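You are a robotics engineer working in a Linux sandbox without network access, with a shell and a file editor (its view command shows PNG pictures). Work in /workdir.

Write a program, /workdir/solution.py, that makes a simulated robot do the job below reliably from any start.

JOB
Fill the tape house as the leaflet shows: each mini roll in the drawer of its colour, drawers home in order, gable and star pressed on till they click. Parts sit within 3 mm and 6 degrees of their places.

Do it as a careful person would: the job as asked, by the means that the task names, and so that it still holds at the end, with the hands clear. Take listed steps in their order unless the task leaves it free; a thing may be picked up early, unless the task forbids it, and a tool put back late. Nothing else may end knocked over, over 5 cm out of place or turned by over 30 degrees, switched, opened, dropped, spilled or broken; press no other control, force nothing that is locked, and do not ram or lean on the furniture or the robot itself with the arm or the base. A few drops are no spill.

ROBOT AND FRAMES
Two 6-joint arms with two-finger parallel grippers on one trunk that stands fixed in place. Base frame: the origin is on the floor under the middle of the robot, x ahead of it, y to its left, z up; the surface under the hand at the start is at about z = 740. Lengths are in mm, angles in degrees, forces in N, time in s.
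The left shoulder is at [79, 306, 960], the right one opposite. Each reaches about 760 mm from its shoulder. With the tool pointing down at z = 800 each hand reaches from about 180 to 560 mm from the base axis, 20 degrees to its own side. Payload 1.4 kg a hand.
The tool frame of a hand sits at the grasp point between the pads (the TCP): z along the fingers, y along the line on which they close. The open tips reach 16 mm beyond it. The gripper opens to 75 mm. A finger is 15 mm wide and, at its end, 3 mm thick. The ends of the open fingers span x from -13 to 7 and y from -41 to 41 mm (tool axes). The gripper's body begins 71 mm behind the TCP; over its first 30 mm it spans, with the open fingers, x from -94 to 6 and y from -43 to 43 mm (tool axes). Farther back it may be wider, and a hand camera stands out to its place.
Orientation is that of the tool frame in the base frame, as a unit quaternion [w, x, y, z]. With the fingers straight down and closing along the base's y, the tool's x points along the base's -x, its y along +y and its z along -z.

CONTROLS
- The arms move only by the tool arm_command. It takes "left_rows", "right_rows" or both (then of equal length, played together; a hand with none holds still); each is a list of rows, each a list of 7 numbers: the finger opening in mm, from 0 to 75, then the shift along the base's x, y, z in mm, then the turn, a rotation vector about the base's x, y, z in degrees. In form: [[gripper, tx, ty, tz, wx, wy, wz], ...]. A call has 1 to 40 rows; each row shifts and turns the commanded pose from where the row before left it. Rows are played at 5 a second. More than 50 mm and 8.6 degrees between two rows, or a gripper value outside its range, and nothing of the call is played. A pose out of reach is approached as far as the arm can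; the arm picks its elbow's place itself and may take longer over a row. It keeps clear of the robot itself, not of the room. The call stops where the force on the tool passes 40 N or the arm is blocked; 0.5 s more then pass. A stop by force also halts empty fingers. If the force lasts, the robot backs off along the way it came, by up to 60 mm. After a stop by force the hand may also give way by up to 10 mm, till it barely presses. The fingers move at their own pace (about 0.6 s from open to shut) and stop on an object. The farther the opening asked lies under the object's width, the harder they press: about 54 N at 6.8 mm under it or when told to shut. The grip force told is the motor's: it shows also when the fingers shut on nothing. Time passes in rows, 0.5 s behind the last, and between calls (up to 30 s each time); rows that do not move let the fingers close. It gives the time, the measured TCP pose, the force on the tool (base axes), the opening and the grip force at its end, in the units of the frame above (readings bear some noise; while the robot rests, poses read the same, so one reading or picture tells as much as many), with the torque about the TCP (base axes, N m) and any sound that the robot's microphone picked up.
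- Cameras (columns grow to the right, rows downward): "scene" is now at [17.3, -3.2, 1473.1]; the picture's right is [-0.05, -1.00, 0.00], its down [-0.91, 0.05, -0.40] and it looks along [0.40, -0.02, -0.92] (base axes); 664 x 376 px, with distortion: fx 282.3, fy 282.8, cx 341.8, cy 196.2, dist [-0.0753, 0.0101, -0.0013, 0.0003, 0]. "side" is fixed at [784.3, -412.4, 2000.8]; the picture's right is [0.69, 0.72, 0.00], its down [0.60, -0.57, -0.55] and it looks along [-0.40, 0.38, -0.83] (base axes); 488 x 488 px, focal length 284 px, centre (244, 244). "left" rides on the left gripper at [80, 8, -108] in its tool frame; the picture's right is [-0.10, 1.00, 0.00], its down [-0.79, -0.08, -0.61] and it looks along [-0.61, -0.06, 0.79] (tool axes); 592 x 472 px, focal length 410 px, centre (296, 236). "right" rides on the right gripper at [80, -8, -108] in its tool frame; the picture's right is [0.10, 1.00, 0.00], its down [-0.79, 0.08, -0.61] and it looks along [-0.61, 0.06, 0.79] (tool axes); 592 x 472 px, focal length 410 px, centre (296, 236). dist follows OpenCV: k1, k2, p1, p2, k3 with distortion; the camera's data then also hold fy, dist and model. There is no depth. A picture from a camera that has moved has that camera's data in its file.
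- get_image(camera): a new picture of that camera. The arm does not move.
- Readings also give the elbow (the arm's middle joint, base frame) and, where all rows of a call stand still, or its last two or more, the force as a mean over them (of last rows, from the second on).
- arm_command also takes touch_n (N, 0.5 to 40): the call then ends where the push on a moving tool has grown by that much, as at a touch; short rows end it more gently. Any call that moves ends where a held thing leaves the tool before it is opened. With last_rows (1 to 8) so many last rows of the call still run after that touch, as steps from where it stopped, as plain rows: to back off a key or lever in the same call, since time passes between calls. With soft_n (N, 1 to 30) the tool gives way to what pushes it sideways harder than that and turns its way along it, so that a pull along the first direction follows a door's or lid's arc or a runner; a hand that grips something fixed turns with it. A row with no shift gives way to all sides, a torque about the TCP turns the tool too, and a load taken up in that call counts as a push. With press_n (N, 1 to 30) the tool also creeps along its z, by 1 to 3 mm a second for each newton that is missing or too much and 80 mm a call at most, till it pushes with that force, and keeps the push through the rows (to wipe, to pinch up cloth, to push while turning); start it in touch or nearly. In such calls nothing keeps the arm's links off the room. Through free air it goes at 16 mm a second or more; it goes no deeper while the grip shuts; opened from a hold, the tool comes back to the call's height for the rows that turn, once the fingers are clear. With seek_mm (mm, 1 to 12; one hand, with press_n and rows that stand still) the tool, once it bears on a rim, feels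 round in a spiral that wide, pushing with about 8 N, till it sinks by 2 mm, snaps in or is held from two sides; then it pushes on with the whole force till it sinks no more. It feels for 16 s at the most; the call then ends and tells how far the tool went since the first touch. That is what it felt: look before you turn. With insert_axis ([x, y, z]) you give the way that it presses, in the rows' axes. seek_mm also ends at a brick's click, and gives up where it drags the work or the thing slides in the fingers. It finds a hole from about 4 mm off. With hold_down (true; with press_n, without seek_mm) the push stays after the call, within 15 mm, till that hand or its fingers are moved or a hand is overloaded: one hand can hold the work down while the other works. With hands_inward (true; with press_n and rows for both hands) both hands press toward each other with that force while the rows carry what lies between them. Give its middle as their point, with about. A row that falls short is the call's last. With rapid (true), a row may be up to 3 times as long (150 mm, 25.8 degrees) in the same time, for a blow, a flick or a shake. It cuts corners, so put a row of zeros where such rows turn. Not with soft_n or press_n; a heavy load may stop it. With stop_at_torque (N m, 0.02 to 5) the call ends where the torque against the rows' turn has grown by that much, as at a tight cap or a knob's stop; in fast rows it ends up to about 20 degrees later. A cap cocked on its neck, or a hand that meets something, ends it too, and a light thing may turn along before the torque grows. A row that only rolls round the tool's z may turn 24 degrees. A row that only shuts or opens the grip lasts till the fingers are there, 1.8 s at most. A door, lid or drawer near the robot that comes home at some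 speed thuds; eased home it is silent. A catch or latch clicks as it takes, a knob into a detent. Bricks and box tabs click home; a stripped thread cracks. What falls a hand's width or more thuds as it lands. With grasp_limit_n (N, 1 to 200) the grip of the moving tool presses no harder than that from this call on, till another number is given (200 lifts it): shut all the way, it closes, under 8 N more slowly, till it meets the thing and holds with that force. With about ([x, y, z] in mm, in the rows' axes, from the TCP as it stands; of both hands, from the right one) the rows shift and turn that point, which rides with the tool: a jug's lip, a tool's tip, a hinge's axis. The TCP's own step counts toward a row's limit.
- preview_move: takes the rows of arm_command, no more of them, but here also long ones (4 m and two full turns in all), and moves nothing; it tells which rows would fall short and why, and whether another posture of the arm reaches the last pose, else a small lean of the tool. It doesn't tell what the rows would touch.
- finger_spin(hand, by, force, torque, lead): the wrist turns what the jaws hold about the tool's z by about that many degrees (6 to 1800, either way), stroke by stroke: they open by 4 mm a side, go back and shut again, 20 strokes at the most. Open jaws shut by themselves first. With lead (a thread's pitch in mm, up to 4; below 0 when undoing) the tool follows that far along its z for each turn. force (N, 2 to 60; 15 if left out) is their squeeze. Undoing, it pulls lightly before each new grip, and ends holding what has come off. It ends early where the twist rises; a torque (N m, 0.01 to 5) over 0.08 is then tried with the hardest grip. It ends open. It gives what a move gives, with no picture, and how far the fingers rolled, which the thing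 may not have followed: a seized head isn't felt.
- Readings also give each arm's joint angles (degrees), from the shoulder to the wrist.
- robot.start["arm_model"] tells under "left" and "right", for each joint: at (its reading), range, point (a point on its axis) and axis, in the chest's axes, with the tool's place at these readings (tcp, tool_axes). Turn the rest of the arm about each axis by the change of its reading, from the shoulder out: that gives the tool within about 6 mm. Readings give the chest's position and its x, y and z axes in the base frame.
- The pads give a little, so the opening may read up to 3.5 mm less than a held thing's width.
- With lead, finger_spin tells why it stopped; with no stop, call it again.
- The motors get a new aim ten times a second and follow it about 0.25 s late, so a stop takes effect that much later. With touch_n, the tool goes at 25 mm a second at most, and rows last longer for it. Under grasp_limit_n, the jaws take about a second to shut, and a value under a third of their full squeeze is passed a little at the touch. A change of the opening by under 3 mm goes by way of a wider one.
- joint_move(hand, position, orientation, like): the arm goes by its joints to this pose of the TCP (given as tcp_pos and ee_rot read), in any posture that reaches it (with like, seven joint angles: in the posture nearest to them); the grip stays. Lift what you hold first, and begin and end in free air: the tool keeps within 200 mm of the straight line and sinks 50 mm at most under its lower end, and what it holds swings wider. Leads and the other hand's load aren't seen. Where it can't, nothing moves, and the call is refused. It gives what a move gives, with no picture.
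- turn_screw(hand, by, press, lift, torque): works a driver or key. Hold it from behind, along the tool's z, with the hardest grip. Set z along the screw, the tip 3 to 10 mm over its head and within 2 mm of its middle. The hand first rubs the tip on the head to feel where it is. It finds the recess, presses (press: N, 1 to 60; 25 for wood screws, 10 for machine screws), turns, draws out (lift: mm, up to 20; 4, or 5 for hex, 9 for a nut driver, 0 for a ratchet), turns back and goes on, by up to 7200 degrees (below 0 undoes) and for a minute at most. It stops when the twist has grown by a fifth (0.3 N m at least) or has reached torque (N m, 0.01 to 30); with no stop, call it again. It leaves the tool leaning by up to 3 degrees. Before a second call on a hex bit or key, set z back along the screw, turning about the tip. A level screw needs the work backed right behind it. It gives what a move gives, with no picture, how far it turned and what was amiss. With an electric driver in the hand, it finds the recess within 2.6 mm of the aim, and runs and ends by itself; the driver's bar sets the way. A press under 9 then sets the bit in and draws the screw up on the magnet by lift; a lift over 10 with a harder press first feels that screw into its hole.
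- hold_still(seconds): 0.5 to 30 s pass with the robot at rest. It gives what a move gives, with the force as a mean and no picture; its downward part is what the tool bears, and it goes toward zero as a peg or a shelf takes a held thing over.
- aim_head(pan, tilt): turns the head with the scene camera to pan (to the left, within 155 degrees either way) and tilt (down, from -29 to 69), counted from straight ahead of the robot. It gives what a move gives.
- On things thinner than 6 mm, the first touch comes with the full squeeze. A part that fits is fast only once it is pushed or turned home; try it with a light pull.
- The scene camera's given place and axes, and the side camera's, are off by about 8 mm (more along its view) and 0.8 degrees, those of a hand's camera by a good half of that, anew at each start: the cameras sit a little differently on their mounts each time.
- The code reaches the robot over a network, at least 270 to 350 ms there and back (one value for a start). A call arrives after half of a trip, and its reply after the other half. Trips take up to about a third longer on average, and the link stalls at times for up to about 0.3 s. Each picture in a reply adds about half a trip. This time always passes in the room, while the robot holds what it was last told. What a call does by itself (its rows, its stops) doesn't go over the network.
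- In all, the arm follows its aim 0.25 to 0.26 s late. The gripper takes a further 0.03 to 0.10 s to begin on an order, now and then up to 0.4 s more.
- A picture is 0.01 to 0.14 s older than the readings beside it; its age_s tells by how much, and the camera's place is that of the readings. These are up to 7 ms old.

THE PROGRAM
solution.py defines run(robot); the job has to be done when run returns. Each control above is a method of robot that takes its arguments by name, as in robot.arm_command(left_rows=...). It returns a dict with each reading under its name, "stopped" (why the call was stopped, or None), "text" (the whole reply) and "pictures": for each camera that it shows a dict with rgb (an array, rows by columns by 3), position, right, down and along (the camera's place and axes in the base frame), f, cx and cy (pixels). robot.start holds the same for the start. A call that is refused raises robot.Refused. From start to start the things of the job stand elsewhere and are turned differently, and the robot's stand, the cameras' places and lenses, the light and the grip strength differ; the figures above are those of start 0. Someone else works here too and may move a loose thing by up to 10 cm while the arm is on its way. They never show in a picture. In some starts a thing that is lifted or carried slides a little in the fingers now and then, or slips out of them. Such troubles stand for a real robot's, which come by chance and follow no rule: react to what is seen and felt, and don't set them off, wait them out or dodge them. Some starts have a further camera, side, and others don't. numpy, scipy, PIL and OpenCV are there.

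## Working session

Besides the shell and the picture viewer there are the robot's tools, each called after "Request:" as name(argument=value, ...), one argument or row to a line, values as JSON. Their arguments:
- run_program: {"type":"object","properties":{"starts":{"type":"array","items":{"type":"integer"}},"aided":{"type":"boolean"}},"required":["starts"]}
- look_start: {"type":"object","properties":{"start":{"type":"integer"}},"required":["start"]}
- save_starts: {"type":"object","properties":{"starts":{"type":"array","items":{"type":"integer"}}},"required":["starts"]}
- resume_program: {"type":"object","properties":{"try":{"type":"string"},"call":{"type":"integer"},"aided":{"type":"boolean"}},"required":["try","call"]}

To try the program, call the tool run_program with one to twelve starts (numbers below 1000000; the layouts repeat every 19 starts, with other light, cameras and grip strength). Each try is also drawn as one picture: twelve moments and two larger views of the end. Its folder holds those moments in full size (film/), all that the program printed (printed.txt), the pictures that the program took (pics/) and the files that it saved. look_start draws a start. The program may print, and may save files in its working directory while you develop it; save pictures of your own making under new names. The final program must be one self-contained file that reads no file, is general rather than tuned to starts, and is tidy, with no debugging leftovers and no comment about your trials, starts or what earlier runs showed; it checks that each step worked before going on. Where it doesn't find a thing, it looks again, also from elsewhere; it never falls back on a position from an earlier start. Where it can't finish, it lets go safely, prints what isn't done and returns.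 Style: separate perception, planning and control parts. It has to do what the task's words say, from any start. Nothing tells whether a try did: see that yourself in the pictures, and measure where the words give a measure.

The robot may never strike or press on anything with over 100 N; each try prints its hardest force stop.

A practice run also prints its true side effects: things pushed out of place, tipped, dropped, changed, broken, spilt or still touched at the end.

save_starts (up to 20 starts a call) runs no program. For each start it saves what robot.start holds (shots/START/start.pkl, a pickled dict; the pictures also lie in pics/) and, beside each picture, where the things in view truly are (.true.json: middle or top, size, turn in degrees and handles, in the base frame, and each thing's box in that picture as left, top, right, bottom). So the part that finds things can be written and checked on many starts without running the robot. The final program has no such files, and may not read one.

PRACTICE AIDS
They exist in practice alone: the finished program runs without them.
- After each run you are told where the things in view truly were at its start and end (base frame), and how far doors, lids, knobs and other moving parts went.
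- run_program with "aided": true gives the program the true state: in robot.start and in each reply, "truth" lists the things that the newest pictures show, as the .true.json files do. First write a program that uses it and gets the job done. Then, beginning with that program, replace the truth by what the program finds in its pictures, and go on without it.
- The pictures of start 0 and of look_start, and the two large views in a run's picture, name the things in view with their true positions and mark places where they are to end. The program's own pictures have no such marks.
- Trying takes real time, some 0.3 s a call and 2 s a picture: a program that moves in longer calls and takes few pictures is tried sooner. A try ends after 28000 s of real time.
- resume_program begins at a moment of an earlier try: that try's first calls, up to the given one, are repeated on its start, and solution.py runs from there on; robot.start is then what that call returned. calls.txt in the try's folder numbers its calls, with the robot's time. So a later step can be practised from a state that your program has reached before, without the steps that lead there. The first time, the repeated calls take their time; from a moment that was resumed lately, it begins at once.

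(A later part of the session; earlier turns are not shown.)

```bash
cd /workdir/dev; ./e <<'E'
sub('45',"        self.seen = self.missed = 0\n","        self.seen = self.missed = self.lapses = 0\n")
sub('45','''    def rates(self):
        own =''','''    @property
    def faintness(self):
        """How much support it may lack beyond the usual: white shows badly, and so does what has been overlooked."""
        return (0.06 * (self.name == "white") + 0.04 * min(2, self.lapses)) * (self.shape in SMALL)

    def rates(self):
        own =''')
sub('50','''        if sighting.support < least - max(0.12 * (plain or held), 0.18 * stowed, view.vividness(sighting)) or lopsided:
''','''        allowance = max((0.12 + thing.faintness) * (plain or held), 0.18 * stowed, view.vividness(sighting))
        if sighting.support < least - allowance or lopsided:
''')
sub('50','''                old.tints = old.tints * same + new.tints
''','''                old.tints, old.lapses = old.tints * same + new.tints, old.lapses * same
''')
sub('75','''    lost.missed += LOST
''','''    lost.missed += LOST
    lost.lapses += not isinstance(lost.bearer, Thing)
''')
cut('75','def pick(arm','def set_down(','''def pick(arm, thing, grasp, height=12.0):
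    """Takes a thing and lifts it. If it slides in the fingers and stays behind, it is let go again."""
    reach(arm, thing, grasp)
    stand, seat, level = thing.bearer, thing.place, thing.pose[2, 3]
    clasp(arm, thing, grasp)
    with contextlib.suppress(Trouble):
        rise(arm, height, speed=40.0)
    gripped = arm.opening > grasp.width - 6.0
    if gripped and not Space(arm.world, arm).blind(arm.pose[None])[0]:
        with thing.sagging(height / 3):
            watch(arm, thing)
    lifted = gripped * (thing.pose[2, 3] - level)
    if lifted > 0.35 * height:
        return
    if lifted > 1.0:
        arm.straight(shift(z=-lifted) @ arm.pose, speed=20.0, touching=True)
    release(arm, grasp.opening)
    if stand:
        thing.put(stand, seat, floating(0.5, 1.0), floating(0.5, 1.0))
    rise(arm, grasp.lift)
    raise Trouble(f"the {thing} slips in the fingers")


''')
sub('45','''    def apparent(self, deviations):''','''    @contextlib.contextmanager
    def sagging(self, way):
        """Gives it more play along its height for a while."""
        play, self.play = self.play, self.play + (0, 0, way, 0, 0, 0)
        try:
            yield
        finally:
            self.play = play

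    def apparent(self, deviations):''')
sub('64',"tilt_cost(tilt) + 30.0 * (tilt < 20))","tilt_cost(tilt) + 2.0 * max(0, 30 - tilt))")
cut('66','def plan_making_room(','    def score(places):\n        return np.array(costs)','''def mounting_cost(world, part, bearer):
    """How hard it is to put a part on its bearer, from its stand or from the hand that holds it."""
    if part.bearer in world.arms:
        return mounting_strains(part, bearer).min()
    move = plan_mounting(world, part, bearer)
    return move.cost if move else np.inf


def plan_making_room(world, house, part, bearer):
    """A slide of the house to where a part is easier to mount on it."""
    goals, costs = shift(*grid((0, -25, -50), (0, -40, 40, -80, 80, 115))) @ house.pose, []
    for goal in goals:
        way = gap(goal, house.pose)
        with house.supposed(goal):
            costs.append(min(500.0, mounting_cost(world, part, bearer)) + way / 10)

''')
sub('66','''def plan_mounting(world''','''def mounting_strains(part, bearer):
    """For each of its seats, the worst strain on the arm that lowers a held part onto it."""
    goals = bearer.pose @ shift(z=np.array([[0.0], [PEG + 22.0]])) @ mounting_seats(part)
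    return strain(part.bearer, goals @ inverse(part.place)).max(axis=0)


def plan_mounting(world''')
cut('85',"        seats = mounting_seats(part)\n","    def put_back",'''        if mounting_cost(self.world, part, bearer) > 40:
            move = plan_making_room(self.world, self.house, part, bearer)
            if move:
                self.slide(self.house, move)
        Fitting(part.bearer, bearer, mounting_seats(part)[mounting_strains(part, bearer).argmin()]).run()

''')
E
grep -n "def shift" -A8 src/10*; grep -n "PEG =" -B1 -A6 src/20*; cat e20.py; cat replay.py; grep -n "pick\|gable" ../runs/027_start110/notes.txt | tail -12
```

```text
19:def shift(x=0.0, y=0.0, z=0.0):
20-    matrix = identities(np.broadcast(x, y, z).shape)
21-    matrix[..., 0, 3], matrix[..., 1, 3], matrix[..., 2, 3] = x, y, z
22-    return matrix
23-
24-
25-def turn(axis, angle):
26-    """A turn about the axis "x", "y" or "z"."""
27-    i, j = {"x": (1, 2), "y": (2, 0), "z": (0, 1)}[axis]
23-CORE = 10.85  # The radius of a roll's hole.
24:PEG = 10.0  # The length of the gable's pegs and of the star's tab.
25-
26-
27-def roll_shape():
28-    rings = ((17.5, 15.0, 32), (17.5, 0.7, 32), (13.2, 15.0, 16), (CORE, 15.0, 24))
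29-    return Shape([], rounded=[prism(circle(17.5, 16), 2, (0, 15))],
30-                 lines=[ring_stroke(radius, (0, 0), 2, level, count) for radius, level, count in rings],
def main(robot):
    trace(*TRACED)
    Job(robot).run()
TRIES=4
# replay(run, hook): runs the run's own solution.py (or given source) against its log
import pickle,sys,time,glob,os,zlib
os.environ['OPENBLAS_NUM_THREADS']='1'
import numpy as np,cv2
class End(BaseException): pass
def entries(run):
    f=open(run+'/log.pkl','rb');E=[]
    while True:
        try: E.append(pickle.load(f))
        except Exception: return E
def pic_files(run): return sorted(glob.glob(run+'/pics/*.png'))
class Replay:
    class Refused(Exception): pass
    def __init__(s,run,stop=None,quiet=False,strict=True):
        s.run=run;s.E=entries(run);s.start=s.E[0][2];s.n=0;s.t=0;s.stop=stop or len(s.E)-1;s.quiet=quiet;s.strict=strict;s.last=s.start
        s.files={};F=pic_files(run);k=len(F)-sum(len(e[2]['pictures']) for e in s.E[1:])
        for i,e in enumerate(s.E):
            for c in (e[2]['pictures'] if i else ()): s.files[i,c]=F[k];k+=1
    def note(s,*a):
        if not s.quiet: print('[%d %.0f]'%(s.n,s.t),*a)
    def reply(s,n):
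        r=dict(s.E[n][2]);r['pictures']={c:dict(p,rgb=cv2.imread(s.files[n,c])[...,::-1]) for c,p in r['pictures'].items()};return r
    def __getattr__(s,name):
        if name.startswith('_'): raise AttributeError(name)
        def call(**kw):
            if s.n>=s.stop: raise End()
            s.n+=1
            if s.E[s.n][0]!=name: print('DIVERGED at',s.n,name,s.E[s.n][0]);raise End()
            r=s.reply(s.n);s.t=r.get('t',s.t);s.last=r;return r
        return call
def replay(run,stop=None,src=None,setup=None,quiet=False):
    G={'__name__':'sol'};src=src or run+'/solution.py';exec(compile(open(src).read(),src,'exec'),G)
    init=G['World'].__init__
    def wi(self,*a,**k): init(self,*a,**k);G['W']=self
    G['World'].__init__=wi
    R=Replay(run,stop,quiet);G['R']=R
    if setup: setup(G)
    cwd=os.getcwd();os.makedirs('/tmp/rp',exist_ok=True);R.files={k:os.path.abspath(v) for k,v in R.files.items()};os.chdir('/tmp/rp')
    try: G['run'](R)
    except End: pass
    os.chdir(cwd);return G
822:[828 1505]    see gable 0.55/0.64 m0 [-0.1 -0.  -0.   0.  -0.  -0. ]
824:[830 1508]    see gable 0.67/0.60 m0 [-0.1 -0.  -0.   0.  -0.  -0. ]
825:[830 1508] clasp left gable Grasp(w16 tilt20)
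827:[834 1511]    see gable 0.47/0.58 m0 [-0.  -8.2 -9.6 -1.3  0.2  0.2]
830:[836 1516] mount gable house
831:[836 1516] !! the gable has fallen
832:[836 1516] mount gable house
833:[836 1516] !! the gable has fallen
834:[836 1516] mount gable house
835:[836 1516] !! the gable has fallen
836:[836 1516] mount gable house
837:[836 1516] !! the gable has fallen
```

```bash
cd /workdir/dev; ./e <<'E'
sub('75','''    if lifted > 0.35 * height:
        return
''','''    if lifted > 0.35 * height:
        return rise(arm, height - lifted) if stand and lifted < PEG + 5.0 else None
''')
E
sed -n 823,831p ../runs/027_start110/notes.txt; grep -n "def gable_shape" -A12 src/20*; cp ../runs/027_start110/solution.py /tmp/s110.py; python3 - <<'E'
s=open('/tmp/s110.py').read()
s=s.replace('''    if not Space(arm.world, arm).blind(arm.pose[None])[0]:
        watch(arm, thing)
''','''    if not Space(arm.world, arm).blind(arm.pose[None])[0]:
        p=thing.play
        if thing.shape is GABLE: thing.play=p+(0,0,height/3,0,0,0)
        watch(arm, thing);thing.play=p
        print('LIFT',thing,round(thing.pose[2,3]-level,1),np.round(to_step(grasp.seat@thing.place),1),round(arm.opening,1),thing.sighting.support)
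''').replace('''    reach(arm, thing, grasp)
    clasp(arm, thing, grasp)
    rise(arm, height, speed=40.0)''','''    reach(arm, thing, grasp);level=thing.pose[2,3]
    clasp(arm, thing, grasp)
    rise(arm, height, speed=40.0)''')
open('/tmp/s110.py','w').write(s)
E
time python3 -c "
from replay import *
replay('../runs/027_start110',835,src='/tmp/s110.py',quiet=True)"
```

```text
[829 1508]    str err [-0.3  0.  -0.2 -0.  -0.  -0.4] w35.9 
[830 1508]    see gable 0.67/0.60 m0 [-0.1 -0.  -0.   0.  -0.  -0. ]
[830 1508] clasp left gable Grasp(w16 tilt20)
[832 1511]    str err [ 0.1  0.2 -0.9 -0.   0.1  0. ] w15.6 
[834 1511]    see gable 0.47/0.58 m0 [-0.  -8.2 -9.6 -1.3  0.2  0.2]
[834 1511] run
[835 1515] !! the left arm stopped: stopped in row 8 (left hand): the held thing left the tool; the commanded pose is now the measured one
[836 1516] mount gable house
[836 1516] !! the gable has fallen
57:def gable_shape():
58-    board = prism([(-112.5, 0), (112.5, 0), (112.5, 6), (11, 70), (-11, 70), (-112.5, 6)], 0, (-8, 8))
59-    marks = outline_strokes(oblong((-2.65, 2.65), (-5.25, 5.25)), 2, 70.0, 2.1)
60-    for face in (-8.0, 8.0):
61-        marks += [*outline_strokes([(-99, 3.7), (99, 3.7), (0, 66.7)], 0, face, 6.3),
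62-                  ring_stroke(16.0, (0, 29.6), 0, face, 20)]
63-    pegs = [prism(circle(3.5, 6, (0, y)), 2, (-PEG, 0)) for y in (-60, 60)]
64-    return Shape([board], 6.3, lines=marks, bulk=[board, *pegs])
65-
66-
67-def star_shape():
68-    angles = np.radians(36 * np.arange(10))
69-    outline = np.c_[np.sin(angles), np.cos(angles)] * np.tile([[24.0], [11.4]], (5, 1)) + (0, 33)
LIFT red roll 11.2 [-0.8 -0.   2.6 -0.   2.3  0. ] 34.0 0.6415239765253489
LIFT green roll 12.8 [ 2.3 -0.4  5.   0.2  0.4  0. ] 34.1 0.6252522624148642
LIFT red roll 11.8 [ 0.2  1.1  3.5 -0.5  0.   0. ] 33.1 0.6214362380867212
LIFT yellow drawer 13.6 [-0.6  0.   2.6 -0.1 -0.2 -0. ] 47.7 0.7187690258096805
LIFT yellow roll 6.7 [-5.7  0.   0.4  0.4  1.1 -0. ] 33.3 0.8572170947153404
LIFT orange drawer 12.2 [-0.2 -0.1  3.2 -0.   0.4  0.2] 47.8 0.617395551413599
LIFT blue roll 8.9 [ 0.5 -0.3  6.  -1.5 -1.   0. ] 33.4 0.6540151652753283
LIFT green drawer 14.2 [-1.7  0.1 -1.8  0.   0.   0. ] 47.6 0.681464569803461
LIFT orange roll 11.5 [ 0.5  0.8  2.2 -0.2  0.   0. ] 33.2 0.589634986355741
LIFT red drawer 12.2 [-0.   0.3 -0.5  0.1 -0.1  0. ] 59.4 0.6371411618173999
LIFT red roll 12.6 [ 0.1 -0.3  1.4  0.8 -0.3 -0. ] 33.6 0.6452038014600646
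LIFT red drawer 11.1 [ 1.7  0.   1.6 -0.   0.4  0.1] 47.6 0.5434482367986275
LIFT red drawer 11.0 [ 2.3  0.1 -0.4 -0.   0.4  0. ] 47.5 0.5313984080964328
LIFT white drawer 5.9 [-0.2  0.8 -0.   2.3  2.  -0.5] 59.5 0.5947206571965071
LIFT white roll 12.5 [ 0.1 -1.3  5.4  0.3  0.1  0. ] 33.5 0.6067871371552453
LIFT white drawer 11.5 [-1.1  0.1 -1.2  0.   0.7 -0. ] 47.5 0.5480515340833373
LIFT green drawer 11.7 [-0.2  0.  -0.2 -0.   0.2  0. ] 47.5 0.5986207737130723
LIFT green roll 13.0 [-0.   0.2  2.6  0.5  0.   0. ] 34.1 0.6157052740106481
LIFT green drawer 11.4 [ 0.8 -0.1  1.3  0.1  0.2 -0.1] 47.8 0.5400897195992834
LIFT yellow drawer 14.2 [-0.   0.6 -0.   0.2 -0.  -0.1] 59.4 0.6367905389465478
LIFT yellow roll 13.1 [-0.7 -0.3  2.8  0.1 -0.5  0. ] 33.6 0.6080684716219528
LIFT yellow drawer 11.6 [ 2.3  0.1  0.1 -0.1  0.5 -0.1] 47.2 0.5796777401873168
LIFT yellow drawer 11.3 [-0.4  0.1  0.3 -0.1  1.3  0.1] 47.6 0.5214363553976821
LIFT blue drawer 13.2 [-0.   0.7  0.6 -0.  -0.  -0. ] 59.0 0.6668893996425396
LIFT blue roll 13.2 [ 0.   0.3  0.6 -0.3  0.2 -0. ] 33.5 0.6443202253544426
LIFT blue drawer 10.8 [ 0.6 -0.   1.8  0.1  0.3 -0. ] 47.6 0.5060691370585992
LIFT orange drawer 12.4 [ 2.8  0.   2.1 -0.  -0.4 -0.1] 47.7 0.6614250207968486
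LIFT orange roll 11.4 [-2.3  0.9 -1.7  0.1  0.8 -0. ] 33.6 0.5945755390219172
LIFT orange drawer 11.5 [ 1.7 -0.   0.2 -0.1  0.4  0.1] 47.5 0.5106213517565091
LIFT purple drawer 12.2 [ 1.5  0.   0.7  0.   0.1 -0.1] 47.5 0.5991340020688825
LIFT purple roll 12.9 [ 1.3  0.9  5.1 -0.7  0.5  0. ] 33.9 0.5924563550730993
LIFT purple drawer 11.6 [ 0.9  0.  -0.3 -0.   0.6  0. ] 47.6 0.5709738742544802
LIFT pink drawer 12.1 [-1.5 -0.   1.4 -0.   0.3 -0. ] 47.7 0.7114268899462242
LIFT pink roll 11.3 [-1.8 -0.5  0.1  0.1  0.5  0. ] 33.0 0.5124628193954869
LIFT pink roll 10.6 [ 0.3  0.2  2.2  0.7 -0.4  0. ] 34.0 0.5930751872226745
LIFT pink drawer 12.7 [ 0.2  0.  -0.6 -0.1  0.7  0. ] 47.4 0.5527373914723166
LIFT gable 1.4 [ -0.   -0.2 -18.5   1.7   0.    0.2] 15.6 0.6536171464265157
DIVERGED at 834 arm_command get_image
real	1m58.511s
user	1m51.456s
sys	0m1.247s
```

```bash
cd /workdir/dev; ./e <<'E'
cut('75','def pick(arm','def set_down(','''def pick(arm, thing, grasp, height=12.0):
    """Takes a thing and lifts it. If it slides in the fingers and stays behind, it is let go again."""
    reach(arm, thing, grasp)
    stand, seat = thing.bearer, thing.place
    clasp(arm, thing, grasp)
    low, level = arm.pose, thing.pose[2, 3]
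    with contextlib.suppress(Trouble):
        rise(arm, height, speed=40.0)
    if arm.opening > grasp.width - 6.0:
        if not Space(arm.world, arm).blind(arm.pose[None])[0]:
            with thing.sagging(height / 3):
                watch(arm, thing)
        lifted = thing.pose[2, 3] - level
        if (arm.pose - low)[2, 3] - lifted < 0.65 * height:
            return rise(arm, height - lifted) if stand and lifted < PEG + 5.0 else None
        arm.straight(shift(z=-lifted) @ arm.pose, speed=20.0, touching=True)
    release(arm, grasp.opening)
    if stand:
        thing.put(stand, seat, floating(0.5, 1.0), floating(0.5, 1.0))
    rise(arm, grasp.lift)
    raise Trouble(f"the {thing} slips in the fingers")


''')
E
sh mk.sh e20.py; timeout 575 python3 mock.py e20.py 2>&1 | tail -40
```

```text
L0/0 cpu34 carry13 slide5 stow10 !!0  []
L1/0 cpu24 carry12 slide4 stow10 !!0  []
L2/0 cpu31 carry12 slide6 stow10 !!0  []
L3/0 cpu30 carry12 slide5 stow10 !!0  []
L4/0 cpu29 carry11 slide6 stow10 !!0  []
L5/0 cpu30 carry15 slide5 stow10 !!0  []
L6/0 cpu34 carry11 slide8 stow10 !!1  ['!! the left arm finds no clear way']
L7/0 cpu24 carry7 slide4 stow10 !!0  []
L8/0 cpu38 carry15 slide307 stow10 !!1  ['!! the right arm finds no clear way']
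L9/0 cpu40 carry13 slide107 stow10 !!0  []
L10/0 cpu30 carry12 slide4 stow10 !!0  []
L11/0 cpu22 carry10 slide4 stow10 !!0  []
L12/0 cpu32 carry12 slide5 stow10 !!0  []
L13/0 cpu35 carry12 slide7 stow10 !!0  []
L14/0 cpu28 carry15 slide4 stow10 !!1  ['!! MOCK limit [ 33.5  56.3  18.8  83.3  63.6 -55.6]']
L15/0 cpu44 carry18 slide108 stow10 !!0  []
L16/0 cpu26 carry15 slide4 stow10 !!0  []
L17/0 cpu41 carry8 slide2 stow6 !!10  ['!! there is no way to get at the purple drawer', 'Could not finish the purple roll and drawer, as there is no way to get at the purple drawer.', 'GIVE UP ']
L18/0 cpu29 carry10 slide4 stow10 !!1  ['!! MOCK limit [ 41.4  56.   20.8  78.8 110.5  40.3]']
```

Request:
run_program(
  starts=[109,111,103,110,112,122,128,129,130,113,114,115],
  aided=true,
)

```text
start 109: the program ran to its end; ended at 1089 s after 604 calls; force stops 0; side effects: none; picture: runs/028_start109/film.png
truly, at the start (base frame, mm): plywood house middle [538.0, -48.0, 787.0], turned -90.0 degrees; little drawer middle [420.0, -110.0, 753.0], turned 36.0 degrees; mini roll middle [551.0, 116.0, 747.0], turned 116.0 degrees; little drawer middle [499.0, 252.0, 753.0], turned -78.0 degrees; mini roll middle [245.0, -240.0, 747.0], turned 53.0 degrees; little drawer middle [551.0, -453.0, 753.0], turned 159.0 degrees; mini roll middle [656.0, -17.0, 747.0], turned -56.0 degrees; little drawer middle [413.0, 86.0, 753.0], turned 75.0 degrees; mini roll middle [423.0, -19.0, 747.0], turned 145.0 degrees; little drawer middle [462.0, -216.0, 753.0], turned -84.0 degrees; mini roll middle [714.0, -331.0, 747.0], turned -100.0 degrees; little drawer middle [599.0, 468.0, 753.0], turned -110.0 degrees; mini roll middle [443.0, 183.0, 747.0], turned 4.0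 degrees; little drawer middle [296.0, 175.0, 753.0], turned -14.0 degrees; mini roll middle [382.0, -489.0, 747.0], turned 134.0 degrees; little drawer middle [570.0, -233.0, 753.0], turned 2.0 degrees
truly, at the end (base frame, mm): plywood house middle [485.0, 34.0, 787.0], turned -93.0 degrees; little drawer middle [465.0, 114.0, 808.0], turned -93.0 degrees; little drawer middle [462.0, 61.0, 808.0], turned -93.0 degrees; little drawer middle [359.0, 40.0, 753.0], turned -92.0 degrees; mini roll middle [653.0, -16.0, 747.0], turned -56.0 degrees; little drawer middle [391.0, 273.0, 753.0], turned -179.0 degrees; mini roll middle [367.0, -158.0, 747.0], turned 139.0 degrees; little drawer middle [462.0, -216.0, 753.0], turned -84.0 degrees; mini roll middle [714.0, -331.0, 747.0], turned -100.0 degrees; little drawer middle [599.0, 468.0, 753.0], turned -110.0 degrees; mini roll middle [464.0, 316.0, 747.0], turned 4.0 degrees; little drawer middle [283.0, 266.0, 753.0], turned -90.0 degrees; mini roll middle [382.0, -489.0, 747.0], turned 134.0 degrees; little drawer middle [570.0, -233.0, 753.0], turned 2.0 degrees; mini roll middle [631.0, -159.0, 747.0], turned 137.0 degrees; gable middle [653.0, 252.0, 786.0], turned -90.0 degrees
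Could not finish the green roll and drawer, as there is no way to set the green roll down.
Not done: the green roll and drawer; the yellow roll and drawer; the blue roll and drawer; the orange roll and drawer; the purple roll and drawer; the pink roll and drawer; the gable; putting the gable's rest back; the star; putting the star's block back; the last check; taking the hands away.
calls 604 t 1088.8 cpu 126

start 111: the program ran to its end; ended at 225 s after 120 calls; force stops 0; side effects: none; picture: runs/028_start111/film.png
truly, at the start (base frame, mm): plywood house middle [533.0, 36.0, 787.0], turned -90.0 degrees; little drawer middle [421.0, -328.0, 753.0], turned -132.0 degrees; mini roll middle [286.0, 476.0, 747.0], turned -157.0 degrees; little drawer middle [299.0, 142.0, 753.0], turned -161.0 degrees; mini roll middle [433.0, -143.0, 747.0], turned -153.0 degrees; little drawer middle [394.0, -468.0, 753.0], turned -107.0 degrees; mini roll middle [434.0, 137.0, 747.0], turned -175.0 degrees; little drawer middle [661.0, 5.0, 753.0], turned 138.0 degrees; mini roll middle [407.0, 71.0, 747.0], turned -125.0 degrees; little drawer middle [546.0, -438.0, 753.0], turned -167.0 degrees; mini roll middle [680.0, 150.0, 747.0], turned 25.0 degrees; little drawer middle [364.0, 368.0, 753.0], turned -92.0 degrees; mini roll middle [725.0, 265.0, 747.0], turned 125.0 degrees; little drawer middle [475.0, 440.0, 753.0], turned 60.0 degrees; mini roll middle [659.0, -183.0, 747.0], turned 6.0 degrees; little drawer middle [666.0, -263.0, 753.0], turned 158.0 degrees
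truly, at the end (base frame, mm): plywood house middle [504.0, 27.0, 787.0], turned -90.0 degrees; little drawer middle [365.0, 25.0, 753.0], turned -89.0 degrees; mini roll middle [227.0, 423.0, 747.0], turned -168.0 degrees; little drawer middle [439.0, 277.0, 753.0], turned -90.0 degrees; mini roll middle [433.0, -143.0, 747.0], turned -153.0 degrees; little drawer middle [394.0, -468.0, 753.0], turned -107.0 degrees; mini roll middle [522.0, 229.0, 747.0], turned -176.0 degrees; little drawer middle [498.0, -192.0, 753.0], turned 180.0 degrees; mini roll middle [373.0, 229.0, 747.0], turned -123.0 degrees; little drawer middle [546.0, -438.0, 753.0], turned -167.0 degrees; mini roll middle [680.0, 150.0, 747.0], turned 25.0 degrees; little drawer middle [364.0, 368.0, 753.0], turned -92.0 degrees; mini roll middle [725.0, 265.0, 747.0], turned 125.0 degrees; little drawer middle [475.0, 440.0, 753.0], turned 60.0 degrees; mini roll middle [659.0, -183.0, 747.0], turned 6.0 degrees; little drawer middle [666.0, -263.0, 753.0], turned 158.0 degrees
Could not finish the red roll and drawer, as there is no way to get at the red roll.
Not done: the red roll and drawer; the white roll and drawer; the green roll and drawer; the yellow roll and drawer; the blue roll and drawer; the orange roll and drawer; the purple roll and drawer; the pink roll and drawer; the gable; putting the gable's rest back; the star; putting the star's block back; the last check; taking the hands away.
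calls 120 t 225.2 cpu 29

start 103: the program ran to its end; ended at 1491 s after 843 calls; force stops 0; side effects: none; picture: runs/028_start103/film.png
truly, at the start (base frame, mm): plywood house middle [428.0, -89.0, 787.0], turned 151.0 degrees; little drawer middle [509.0, -434.0, 753.0], turned 120.0 degrees; mini roll middle [457.0, 278.0, 747.0], turned 16.0 degrees; little drawer middle [549.0, 313.0, 753.0], turned -17.0 degrees; mini roll middle [765.0, -299.0, 747.0], turned -177.0 degrees; little drawer middle [502.0, -574.0, 753.0], turned 64.0 degrees; mini roll middle [647.0, 78.0, 747.0], turned 174.0 degrees; little drawer middle [316.0, 369.0, 753.0], turned -3.0 degrees; mini roll middle [591.0, -59.0, 747.0], turned 166.0 degrees; little drawer middle [641.0, -400.0, 753.0], turned -75.0 degrees; mini roll middle [757.0, -481.0, 747.0], turned -120.0 degrees; little drawer middle [617.0, -200.0, 753.0], turned -123.0 degrees; mini roll middle [443.0, 129.0, 747.0], turned 72.0 degrees; little drawer middle [412.0, 421.0, 753.0], turned 142.0 degrees; mini roll middle [636.0, -577.0, 747.0], turned 123.0 degrees; little drawer middle [368.0, -258.0, 753.0], turned -153.0 degrees
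truly, at the end (base frame, mm): plywood house middle [513.0, 17.0, 787.0], turned -91.0 degrees; little drawer middle [490.0, 97.0, 808.0], turned -91.0 degrees; little drawer middle [489.0, 44.0, 808.0], turned -91.0 degrees; little drawer middle [488.0, -9.0, 808.0], turned -91.0 degrees; little drawer middle [487.0, -62.0, 808.0], turned -91.0 degrees; little drawer middle [490.0, 98.0, 777.0], turned -91.0 degrees; little drawer middle [489.0, 45.0, 777.0], turned -91.0 degrees; little drawer middle [488.0, -9.0, 777.0], turned -91.0 degrees; little drawer middle [487.0, -62.0, 777.0], turned -91.0 degrees; gable middle [498.0, 17.0, 865.0], turned -91.0 degrees; star middle [498.0, 17.0, 928.0], turned -91.0 degrees; star block middle [541.0, -314.0, 749.0], turned -66.0 degrees
The tape house is filled, and gable and star have clicked.
calls 843 t 1490.7 cpu 124

start 110: the program ran to its end; ended at 1658 s after 922 calls; force stops 0; side effects: none; picture: runs/028_start110/film.png
truly, at the start (base frame, mm): plywood house middle [362.0, -35.0, 787.0], turned 118.0 degrees; little drawer middle [555.0, -252.0, 753.0], turned 80.0 degrees; mini roll middle [563.0, 60.0, 747.0], turned 4.0 degrees; little drawer middle [644.0, -34.0, 753.0], turned 41.0 degrees; mini roll middle [617.0, -123.0, 747.0], turned 92.0 degrees; little drawer middle [523.0, -149.0, 753.0], turned -125.0 degrees; mini roll middle [406.0, 327.0, 747.0], turned -19.0 degrees; little drawer middle [787.0, 224.0, 753.0], turned 106.0 degrees; mini roll middle [755.0, 312.0, 747.0], turned 133.0 degrees; little drawer middle [299.0, -453.0, 753.0], turned 76.0 degrees; mini roll middle [501.0, -70.0, 747.0], turned -133.0 degrees; little drawer middle [490.0,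 135.0, 753.0], turned -10.0 degrees; mini roll middle [349.0, 140.0, 747.0], turned -42.0 degrees; little drawer middle [327.0, 283.0, 753.0], turned -172.0 degrees; mini roll middle [445.0, -228.0, 747.0], turned -45.0 degrees; little drawer middle [346.0, -237.0, 753.0], turned 44.0 degrees
truly, at the end (base frame, mm): plywood house middle [491.0, 18.0, 787.0], turned -92.0 degrees; little drawer middle [468.0, 98.0, 808.0], turned -92.0 degrees; little drawer middle [467.0, 45.0, 808.0], turned -92.0 degrees; little drawer middle [465.0, -8.0, 808.0], turned -92.0 degrees; little drawer middle [463.0, -61.0, 808.0], turned -92.0 degrees; little drawer middle [469.0, 98.0, 777.0], turned -92.0 degrees; little drawer middle [467.0, 45.0, 777.0], turned -92.0 degrees; little drawer middle [465.0, -8.0, 777.0], turned -92.0 degrees; little drawer middle [464.0, -61.0, 777.0], turned -92.0 degrees; gable middle [476.0, 18.0, 865.0], turned -92.0 degrees; star middle [476.0, 18.0, 928.0], turned 88.0 degrees; star block middle [553.0, -354.0, 749.0], turned -74.0 degrees
The tape house is filled, and gable and star have clicked.
calls 922 t 1657.8 cpu 133

start 112: the program ran to its end; ended at 1602 s after 901 calls; force stops 0; side effects: none; picture: runs/028_start112/film.png
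truly, at the start (base frame, mm): plywood house middle [542.0, 83.0, 787.0], turned -95.0 degrees; little drawer middle [515.0, -355.0, 753.0], turned 24.0 degrees; mini roll middle [499.0, 313.0, 747.0], turned -69.0 degrees; little drawer middle [378.0, 78.0, 753.0], turned 157.0 degrees; mini roll middle [308.0, -169.0, 747.0], turned -157.0 degrees; little drawer middle [566.0, -98.0, 753.0], turned 155.0 degrees; mini roll middle [268.0, 124.0, 747.0], turned -177.0 degrees; little drawer middle [377.0, 314.0, 753.0], turned -54.0 degrees; mini roll middle [563.0, 276.0, 747.0], turned 105.0 degrees; little drawer middle [567.0, -456.0, 753.0], turned 111.0 degrees; mini roll middle [425.0, -86.0, 747.0], turned 113.0 degrees; little drawer middle [665.0, 95.0, 753.0], turned -179.0 degrees; mini roll middle [460.0, 398.0, 747.0], turned 92.0 degrees; little drawer middle [801.0, 296.0, 753.0], turned -29.0 degrees; mini roll middle [713.0, -281.0, 747.0], turned 56.0 degrees; little drawer middle [623.0, -206.0, 753.0], turned 67.0 degrees
truly, at the end (base frame, mm): plywood house middle [504.0, 27.0, 787.0], turned -94.0 degrees; little drawer middle [485.0, 107.0, 808.0], turned -94.0 degrees; little drawer middle [481.0, 54.0, 808.0], turned -94.0 degrees; little drawer middle [477.0, 2.0, 808.0], turned -95.0 degrees; little drawer middle [473.0, -51.0, 808.0], turned -94.0 degrees; little drawer middle [485.0, 108.0, 777.0], turned -94.0 degrees; little drawer middle [481.0, 55.0, 777.0], turned -93.0 degrees; little drawer middle [478.0, 2.0, 777.0], turned -94.0 degrees; little drawer middle [473.0, -52.0, 777.0], turned -94.0 degrees; gable middle [489.0, 28.0, 865.0], turned -94.0 degrees; star middle [489.0, 28.0, 928.0], turned -94.0 degrees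; star block middle [603.0, -307.0, 749.0], turned -112.0 degrees
The tape house is filled, and gable and star have clicked.
calls 901 t 1601.5 cpu 132

start 122: the program ran to its end; ended at 1435 s after 816 calls; force stops 1, the hardest at 40 N; side effects: none; picture: runs/028_start122/film.png
truly, at the start (base frame, mm): plywood house middle [428.0, -89.0, 787.0], turned 151.0 degrees; little drawer middle [509.0, -434.0, 753.0], turned 120.0 degrees; mini roll middle [457.0, 278.0, 747.0], turned 16.0 degrees; little drawer middle [549.0, 313.0, 753.0], turned -17.0 degrees; mini roll middle [765.0, -299.0, 747.0], turned -177.0 degrees; little drawer middle [502.0, -574.0, 753.0], turned 64.0 degrees; mini roll middle [647.0, 78.0, 747.0], turned 174.0 degrees; little drawer middle [316.0, 369.0, 753.0], turned -3.0 degrees; mini roll middle [591.0, -59.0, 747.0], turned 166.0 degrees; little drawer middle [641.0, -400.0, 753.0], turned -75.0 degrees; mini roll middle [757.0, -481.0, 747.0], turned -120.0 degrees; little drawer middle [617.0, -200.0, 753.0], turned -123.0 degrees; mini roll middle [443.0, 129.0, 747.0], turned 72.0 degrees; little drawer middle [412.0, 421.0, 753.0], turned 142.0 degrees; mini roll middle [636.0, -577.0, 747.0], turned 123.0 degrees; little drawer middle [368.0, -258.0, 753.0], turned -153.0 degrees
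truly, at the end (base frame, mm): plywood house middle [491.0, 19.0, 787.0], turned -89.0 degrees; little drawer middle [466.0, 99.0, 808.0], turned -89.0 degrees; little drawer middle [466.0, 46.0, 808.0], turned -89.0 degrees; little drawer middle [467.0, -7.0, 808.0], turned -89.0 degrees; little drawer middle [467.0, -61.0, 808.0], turned -89.0 degrees; little drawer middle [466.0, 99.0, 777.0], turned -89.0 degrees; little drawer middle [466.0, 46.0, 777.0], turned -89.0 degrees; little drawer middle [467.0, -7.0, 777.0], turned -89.0 degrees; little drawer middle [467.0, -60.0, 777.0], turned -89.0 degrees; gable middle [476.0, 19.0, 865.0], turned -90.0 degrees; star middle [476.0, 19.0, 928.0], turned -90.0 degrees; star block middle [539.0, -314.0, 749.0], turned -66.0 degrees
The tape house is filled, and gable and star have clicked.
calls 816 t 1434.8 cpu 117

start 128: the program ran to its end; ended at 1372 s after 754 calls; force stops 0; side effects: none; picture: runs/028_start128/film.png
truly, at the start (base frame, mm): plywood house middle [538.0, -48.0, 787.0], turned -90.0 degrees; little drawer middle [420.0, -110.0, 753.0], turned 36.0 degrees; mini roll middle [551.0, 116.0, 747.0], turned 116.0 degrees; little drawer middle [499.0, 252.0, 753.0], turned -78.0 degrees; mini roll middle [245.0, -240.0, 747.0], turned 53.0 degrees; little drawer middle [551.0, -453.0, 753.0], turned 159.0 degrees; mini roll middle [656.0, -17.0, 747.0], turned -56.0 degrees; little drawer middle [413.0, 86.0, 753.0], turned 75.0 degrees; mini roll middle [423.0, -19.0, 747.0], turned 145.0 degrees; little drawer middle [462.0, -216.0, 753.0], turned -84.0 degrees; mini roll middle [714.0, -331.0, 747.0], turned -100.0 degrees; little drawer middle [599.0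, 468.0, 753.0], turned -110.0 degrees; mini roll middle [443.0, 183.0, 747.0], turned 4.0 degrees; little drawer middle [296.0, 175.0, 753.0], turned -14.0 degrees; mini roll middle [382.0, -489.0, 747.0], turned 134.0 degrees; little drawer middle [570.0, -233.0, 753.0], turned 2.0 degrees
truly, at the end (base frame, mm): plywood house middle [497.0, 18.0, 787.0], turned -91.0 degrees; little drawer middle [473.0, 97.0, 808.0], turned -91.0 degrees; little drawer middle [472.0, 44.0, 808.0], turned -91.0 degrees; little drawer middle [471.0, -9.0, 808.0], turned -91.0 degrees; little drawer middle [470.0, -62.0, 808.0], turned -91.0 degrees; little drawer middle [473.0, 98.0, 777.0], turned -91.0 degrees; little drawer middle [473.0, 44.0, 777.0], turned -91.0 degrees; little drawer middle [472.0, -9.0, 777.0], turned -91.0 degrees; little drawer middle [472.0, -61.0, 777.0], turned -91.0 degrees; gable middle [482.0, 18.0, 865.0], turned -91.0 degrees; star middle [482.0, 18.0, 928.0], turned -91.0 degrees; star block middle [544.0, -353.0, 749.0], turned -120.0 degrees
The tape house is filled, and gable and star have clicked.
calls 754 t 1371.4 cpu 106

start 129: the program ran to its end; ended at 1567 s after 858 calls; force stops 0; side effects: none; picture: runs/028_start129/film.png
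truly, at the start (base frame, mm): plywood house middle [362.0, -35.0, 787.0], turned 118.0 degrees; little drawer middle [555.0, -252.0, 753.0], turned 80.0 degrees; mini roll middle [563.0, 60.0, 747.0], turned 4.0 degrees; little drawer middle [644.0, -34.0, 753.0], turned 41.0 degrees; mini roll middle [617.0, -123.0, 747.0], turned 92.0 degrees; little drawer middle [523.0, -149.0, 753.0], turned -125.0 degrees; mini roll middle [406.0, 327.0, 747.0], turned -19.0 degrees; little drawer middle [787.0, 224.0, 753.0], turned 106.0 degrees; mini roll middle [755.0, 312.0, 747.0], turned 133.0 degrees; little drawer middle [299.0, -453.0, 753.0], turned 76.0 degrees; mini roll middle [501.0, -70.0, 747.0], turned -133.0 degrees; little drawer middle [490.0, 135.0, 753.0], turned -10.0 degrees; mini roll middle [349.0, 140.0, 747.0], turned -42.0 degrees; little drawer middle [327.0, 283.0, 753.0], turned -172.0 degrees; mini roll middle [445.0, -228.0, 747.0], turned -45.0 degrees; little drawer middle [346.0, -237.0, 753.0], turned 44.0 degrees
truly, at the end (base frame, mm): plywood house middle [489.0, 19.0, 787.0], turned -91.0 degrees; little drawer middle [466.0, 99.0, 808.0], turned -91.0 degrees; little drawer middle [465.0, 47.0, 808.0], turned -91.0 degrees; little drawer middle [464.0, -7.0, 808.0], turned -91.0 degrees; little drawer middle [462.0, -59.0, 808.0], turned -91.0 degrees; little drawer middle [466.0, 100.0, 777.0], turned -91.0 degrees; little drawer middle [465.0, 46.0, 777.0], turned -91.0 degrees; little drawer middle [464.0, -7.0, 777.0], turned -91.0 degrees; little drawer middle [463.0, -60.0, 777.0], turned -91.0 degrees; gable middle [474.0, 20.0, 865.0], turned -91.0 degrees; star middle [474.0, 20.0, 928.0], turned 89.0 degrees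; star block middle [550.0, -355.0, 749.0], turned -75.0 degrees
The tape house is filled, and gable and star have clicked.
calls 858 t 1566.6 cpu 114

start 130: the program ran to its end; ended at 460 s after 281 calls; force stops 0; side effects: none; picture: runs/028_start130/film.png
truly, at the start (base frame, mm): plywood house middle [533.0, 36.0, 787.0], turned -90.0 degrees; little drawer middle [421.0, -328.0, 753.0], turned -132.0 degrees; mini roll middle [286.0, 476.0, 747.0], turned -157.0 degrees; little drawer middle [299.0, 142.0, 753.0], turned -161.0 degrees; mini roll middle [433.0, -143.0, 747.0], turned -153.0 degrees; little drawer middle [394.0, -468.0, 753.0], turned -107.0 degrees; mini roll middle [434.0, 137.0, 747.0], turned -175.0 degrees; little drawer middle [661.0, 5.0, 753.0], turned 138.0 degrees; mini roll middle [407.0, 71.0, 747.0], turned -125.0 degrees; little drawer middle [546.0, -438.0, 753.0], turned -167.0 degrees; mini roll middle [680.0, 150.0, 747.0], turned 25.0 degrees; little drawer middle [364.0, 368.0, 753.0], turned -92.0 degrees; mini roll middle [725.0, 265.0, 747.0], turned 125.0 degrees; little drawer middle [475.0, 440.0, 753.0], turned 60.0 degrees; mini roll middle [659.0, -183.0, 747.0], turned 6.0 degrees; little drawer middle [666.0, -263.0, 753.0], turned 158.0 degrees
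truly, at the end (base frame, mm): plywood house middle [505.0, 25.0, 787.0], turned -91.0 degrees; little drawer middle [483.0, 105.0, 808.0], turned -91.0 degrees; mini roll middle [490.0, 106.0, 807.0], turned 111.0 degrees; little drawer middle [426.0, 51.0, 753.0], turned -100.0 degrees; mini roll middle [435.0, 49.0, 751.0], turned -102.0 degrees; little drawer middle [394.0, -468.0, 753.0], turned -107.0 degrees; mini roll middle [437.0, 223.0, 747.0], turned 173.0 degrees; little drawer middle [518.0, -217.0, 753.0], turned -179.0 degrees; mini roll middle [367.0, 228.0, 747.0], turned -125.0 degrees; little drawer middle [546.0, -438.0, 753.0], turned -167.0 degrees; mini roll middle [680.0, 150.0, 747.0], turned 25.0 degrees; little drawer middle [364.0, 368.0, 753.0], turned -92.0 degrees; mini roll middle [725.0, 265.0, 747.0], turned 125.0 degrees; little drawer middle [475.0, 440.0, 753.0], turned 60.0 degrees; mini roll middle [659.0, -183.0, 747.0], turned 6.0 degrees; little drawer middle [666.0, -263.0, 753.0], turned 158.0 degrees
Could not finish the white roll and drawer, as there is no way to set the white drawer down.
Not done: the white roll and drawer; the green roll and drawer; the yellow roll and drawer; the blue roll and drawer; the orange roll and drawer; the purple roll and drawer; the pink roll and drawer; the gable; putting the gable's rest back; the star; putting the star's block back; the last check; taking the hands away.
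calls 281 t 460.1 cpu 41

start 113: the program ran to its end; ended at 1359 s after 774 calls; force stops 0; side effects: none; picture: runs/028_start113/film.png
truly, at the start (base frame, mm): plywood house middle [546.0, -79.0, 787.0], turned -68.0 degrees; little drawer middle [401.0, 46.0, 753.0], turned 149.0 degrees; mini roll middle [573.0, 430.0, 747.0], turned 134.0 degrees; little drawer middle [372.0, 138.0, 753.0], turned 3.0 degrees; mini roll middle [405.0, -410.0, 747.0], turned 107.0 degrees; little drawer middle [650.0, -511.0, 753.0], turned 8.0 degrees; little drawer middle [561.0, 326.0, 753.0], turned 175.0 degrees; mini roll middle [611.0, 90.0, 747.0], turned 36.0 degrees; little drawer middle [326.0, -363.0, 753.0], turned -56.0 degrees; mini roll middle [506.0, -418.0, 747.0], turned 30.0 degrees; little drawer middle [490.0, 110.0, 753.0], turned 72.0 degrees; mini roll middle [499.0, 441.0, 747.0], turned -126.0 degrees; little drawer middle [284.0, 253.0, 753.0], turned 172.0 degrees; mini roll middle [430.0, -242.0, 747.0], turned -122.0 degrees; little drawer middle [671.0, -378.0, 753.0], turned 149.0 degrees; mini roll middle [475.0, -547.0, 747.0], turned 88.0 degrees
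truly, at the end (base frame, mm): plywood house middle [499.0, 15.0, 787.0], turned -90.0 degrees; little drawer middle [474.0, 94.0, 808.0], turned -90.0 degrees; little drawer middle [474.0, 41.0, 808.0], turned -90.0 degrees; little drawer middle [474.0, -12.0, 808.0], turned -90.0 degrees; little drawer middle [474.0, -65.0, 808.0], turned -90.0 degrees; little drawer middle [474.0, 95.0, 777.0], turned -90.0 degrees; little drawer middle [474.0, 42.0, 777.0], turned -90.0 degrees; little drawer middle [474.0, -12.0, 777.0], turned -90.0 degrees; little drawer middle [474.0, -65.0, 777.0], turned -90.0 degrees; gable middle [484.0, 15.0, 865.0], turned -90.0 degrees; star middle [484.0, 15.0, 928.0], turned -90.0 degrees
The tape house is filled, and gable and star have clicked.
calls 774 t 1359.3 cpu 109

start 114: the program ran to its end; ended at 1489 s after 836 calls; force stops 0; side effects: none; picture: runs/028_start114/film.png
truly, at the start (base frame, mm): plywood house middle [416.0, -197.0, 787.0], turned -172.0 degrees; little drawer middle [561.0, -436.0, 753.0], turned 163.0 degrees; mini roll middle [573.0, 64.0, 747.0], turned -144.0 degrees; little drawer middle [443.0, -83.0, 753.0], turned 161.0 degrees; mini roll middle [592.0, -512.0, 747.0], turned -65.0 degrees; little drawer middle [550.0, -354.0, 753.0], turned -2.0 degrees; mini roll middle [357.0, -62.0, 747.0], turned -58.0 degrees; little drawer middle [479.0, 152.0, 753.0], turned -55.0 degrees; mini roll middle [359.0, 8.0, 747.0], turned -136.0 degrees; little drawer middle [377.0, -381.0, 753.0], turned 93.0 degrees; mini roll middle [668.0, -73.0, 747.0], turned -15.0 degrees; little drawer middle [405.0, 308.0, 753.0], turned 84.0 degrees; mini roll middle [553.0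, 388.0, 747.0], turned -67.0 degrees; little drawer middle [677.0, 403.0, 753.0], turned 53.0 degrees; mini roll middle [317.0, -548.0, 747.0], turned -20.0 degrees; little drawer middle [461.0, -329.0, 753.0], turned -165.0 degrees
truly, at the end (base frame, mm): plywood house middle [481.0, 24.0, 787.0], turned -88.0 degrees; little drawer middle [454.0, 103.0, 808.0], turned -88.0 degrees; little drawer middle [455.0, 51.0, 808.0], turned -88.0 degrees; little drawer middle [457.0, -2.0, 808.0], turned -88.0 degrees; little drawer middle [459.0, -56.0, 808.0], turned -88.0 degrees; little drawer middle [454.0, 104.0, 777.0], turned -88.0 degrees; little drawer middle [456.0, 50.0, 777.0], turned -88.0 degrees; little drawer middle [457.0, -2.0, 777.0], turned -88.0 degrees; little drawer middle [459.0, -56.0, 777.0], turned -88.0 degrees; gable middle [466.0, 24.0, 865.0], turned -88.0 degrees; star middle [466.0, 24.0, 928.0], turned -88.0 degrees
The tape house is filled, and gable and star have clicked.
calls 836 t 1489.3 cpu 124

start 115: the program ran to its end; ended at 1379 s after 745 calls; force stops 0; side effects: none; picture: runs/028_start115/film.png
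truly, at the start (base frame, mm): plywood house middle [538.0, -48.0, 787.0], turned -90.0 degrees; little drawer middle [443.0, -83.0, 753.0], turned -95.0 degrees; mini roll middle [496.0, 242.0, 747.0], turned 84.0 degrees; little drawer middle [450.0, 379.0, 753.0], turned 141.0 degrees; mini roll middle [409.0, -529.0, 747.0], turned 137.0 degrees; little drawer middle [753.0, -482.0, 753.0], turned -178.0 degrees; mini roll middle [351.0, -79.0, 747.0], turned 45.0 degrees; little drawer middle [533.0, 118.0, 753.0], turned -108.0 degrees; mini roll middle [578.0, 465.0, 747.0], turned -171.0 degrees; little drawer middle [291.0, -187.0, 753.0], turned 123.0 degrees; mini roll middle [586.0, -430.0, 747.0], turned 91.0 degrees; little drawer middle [668.0, -29.0, 753.0], turned -31.0 degrees; mini roll middle [368.0, 240.0, 747.0], turned -116.0 degrees; little drawer middle [376.0, 99.0, 753.0], turned 76.0 degrees; mini roll middle [667.0, -180.0, 747.0], turned 63.0 degrees; little drawer middle [376.0, -290.0, 753.0], turned -30.0 degrees
truly, at the end (base frame, mm): plywood house middle [499.0, 20.0, 787.0], turned -90.0 degrees; little drawer middle [474.0, 99.0, 808.0], turned -90.0 degrees; little drawer middle [474.0, 46.0, 808.0], turned -90.0 degrees; little drawer middle [474.0, -6.0, 808.0], turned -90.0 degrees; little drawer middle [474.0, -60.0, 808.0], turned -90.0 degrees; little drawer middle [474.0, 100.0, 777.0], turned -90.0 degrees; little drawer middle [474.0, 46.0, 777.0], turned -90.0 degrees; little drawer middle [474.0, -6.0, 777.0], turned -90.0 degrees; little drawer middle [474.0, -59.0, 777.0], turned -90.0 degrees; gable middle [484.0, 20.0, 865.0], turned -90.0 degrees; star middle [484.0, 20.0, 928.0], turned -90.0 degrees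; star block middle [563.0, -323.0, 749.0], turned -112.0 degrees
The tape house is filled, and gable and star have clicked.
calls 745 t 1378.6 cpu 98
```

```bash
cd /workdir/dev; grep -n '!!' ../runs/028*/notes.txt | cut -c9-190; echo; tail -50 ../runs/028_start109/notes.txt | cut -c1-170
```

```text
028_start103/notes.txt:166:[190 365] !! the red drawer has moved
028_start103/notes.txt:277:[294 538] !! the white roll does not come over its drawer
028_start109/notes.txt:1:[114 233] !! not all parts of the kit can be found
028_start109/notes.txt:2:[227 439] !! not all parts of the kit can be found
028_start109/notes.txt:3:[339 619] !! not all parts of the kit can be found
028_start109/notes.txt:270:[596 1073] !! the right arm finds no clear way
028_start109/notes.txt:271:[597 1076] !! there is no way to set the green roll down
028_start109/notes.txt:272:[598 1078] !! there is no way to set the green roll down
028_start109/notes.txt:273:[599 1079] !! there is no way to set the green roll down
028_start109/notes.txt:274:[600 1080] !! there is no way to set the green roll down
028_start109/notes.txt:276:[600 1080] !! there is no way to set the green roll down
028_start111/notes.txt:97:[117 209] !! the red roll has moved
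028_start111/notes.txt:101:[119 213] !! there is no way to get at the red roll
028_start111/notes.txt:104:[119 213] !! there is no way to get at the red roll
028_start111/notes.txt:107:[119 213] !! there is no way to get at the red roll
028_start111/notes.txt:110:[119 213] !! there is no way to get at the red roll
028_start113/notes.txt:632:[592 1045] !! the pink roll does not show where it should
028_start115/notes.txt:91:[103 182] !! the yellow drawer has moved
028_start122/notes.txt:328:[346 634] !! the left arm stopped: stopped in row 11 (left hand): the force on the tool passed its limit at 40 N (the readings are from after the stop); th
028_start128/notes.txt:30:[43 78] !! the right arm stopped: stopped in row 8 (right hand): the held thing left the tool; the commanded pose is now the measured one
028_start129/notes.txt:303:[324 596] !! the right arm stopped: stopped in row 7 (right hand): the held thing left the tool; the commanded pose is now the measured one
028_start130/notes.txt:262:[272 442] !! the white drawer does not show where it should
028_start130/notes.txt:265:[274 446] !! there is no way to set the white drawer down
028_start130/notes.txt:266:[275 447] !! there is no way to set the white drawer down
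028_start130/notes.txt:267:[276 448] !! there is no way to set the white drawer down
028_start130/notes.txt:268:[277 450] !! there is no way to set the white drawer down
028_start130/notes.txt:270:[277 450] !! there is no way to set the white drawer down

[561 1000]    feel (5.0, 1.0, -2.0, -1.0) -> 4.2 [0.5 0.2]
[562 1008]    str err [-4.4 -0.6  0.2 -0.1  0.5 -0.7] w47.9 
[563 1008]    see house 0.51/0.72 m0 white drawer 0.63/0.85 m0 [-2.9  0.7  0.5  2.1  0.8  0.6]
[563 1008]    feel (16.0, 0.35, -1.0, -0.5) -> 11.8 [0.3 0.3]
[564 1013]    str err [-2.5  0.2  0.3 -0.1 -0.1 -0. ] w47.9 
[565 1013]    see house 0.51/0.69 m0 white drawer 0.58/0.65 m0 [-3.   0.7  0.5  2.2  0.9  0.6]
[565 1013]    feel (30.0, 0.0, 0.75, 0.5) -> 27.8 [0.7 0.5]
[565 1013] release left
[566 1015] push_home left house white drawer
[567 1020]    str err [-0.6 -1.6  0.8 -0.2  0.4 -0.6] w60.1 
[569 1022]    see house 0.49/0.83 m0
[570 1026]    str err [-5.6  0.6 -0.7  0.7  0.3 -0.2] w26.6 
[571 1027]    str err [-0.4  0.4  1.1  0.2 -0.1 -0. ] w26.6 
[572 1031]    str err [-0.1  1.4 -0.1  0.3 -0.6  0.4] w70.2 
[573 1031]    see house 0.56/0.73 m0 white drawer 0.72/0.34 m0 [ 0.4 -0.4  0.   0.   0.   0.1]
[573 1031] stow green
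[573 1031] carry_out green drawer Move(right c51 w60 tilt15 tw0@-2 -> [374.  23.] yaw-3 [])
[573 1031] pick right green drawer Grasp(w60 tilt15)
[576 1039]    see green drawer 0.69/1.00 m0
[577 1042]    str err [-0.8 -0.  -0.8  0.1  0.1 -0.2] w75.1 
[578 1042]    see green drawer 0.65/1.00 m0
[578 1042] clasp right green drawer Grasp(w60 tilt15)
[580 1046]    str err [-2.6  0.8 -3.9  0.2  0.7  0. ] w59.7 
[581 1046]    see green drawer 0.67/0.98 m0 [ 0.1  1.2  2.1  0.3 -0.   0.1]
[581 1046] set_down right
[584 1056]    str err [ 1.2  1.3  0.3 -0.2  0.1  0.1] w59.7 
[584 1056] release right
[586 1059]    str err [ 1.8  0.7 -0.3  0.2  0.1  0.1] w74.6 
[587 1059]    see green drawer 0.62/1.00 m0
[587 1059] carry_out green roll Move(right c87 w35 tilt40 tw0@-2 -> [ 550. -175.] yaw0 [])
[587 1059] pick right green roll Grasp(w35 tilt40)
[589 1065]    see green roll 0.66/1.00 m0
[590 1067]    str err [-1.  -1.  -0.5 -0.1 -0.  -0. ] w55.2 
[591 1067]    see green roll 0.63/1.00 m0
[592 1069]    nudge [-1.6  0.5 -1.1] -> [-1.9  0.4 -4.5] J [1, 2, 3, 4, 5, 6]
[593 1069]    see green roll 0.68/1.00 m0
[593 1069] clasp right green roll Grasp(w35 tilt40)
[595 1073]    str err [-2.9 -1.4 -5.9 -0.4  0.8 -0. ] w33.4 
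[596 1073]    see green roll 0.67/0.93 m0 [ 0.  -0.   0.2 -0.   0.4  0. ]
[596 1073] set_down right
[596 1073] !! the right arm finds no clear way
[597 1076] !! there is no way to set the green roll down
[598 1078] !! there is no way to set the green roll down
[599 1079] !! there is no way to set the green roll down
[600 1080] !! there is no way to set the green roll down
[600 1080] GIVE UP 
[600 1080] !! there is no way to set the green roll down
[601 1081]    str err [ 0.2 -0.1 -0.5  0.2 -0.4 -0.1] w33.4 
[601 1081] release right
[603 1084]    str err [ 1.5  1.   5.3  0.3 -0.5 -0. ] w55.2 
```

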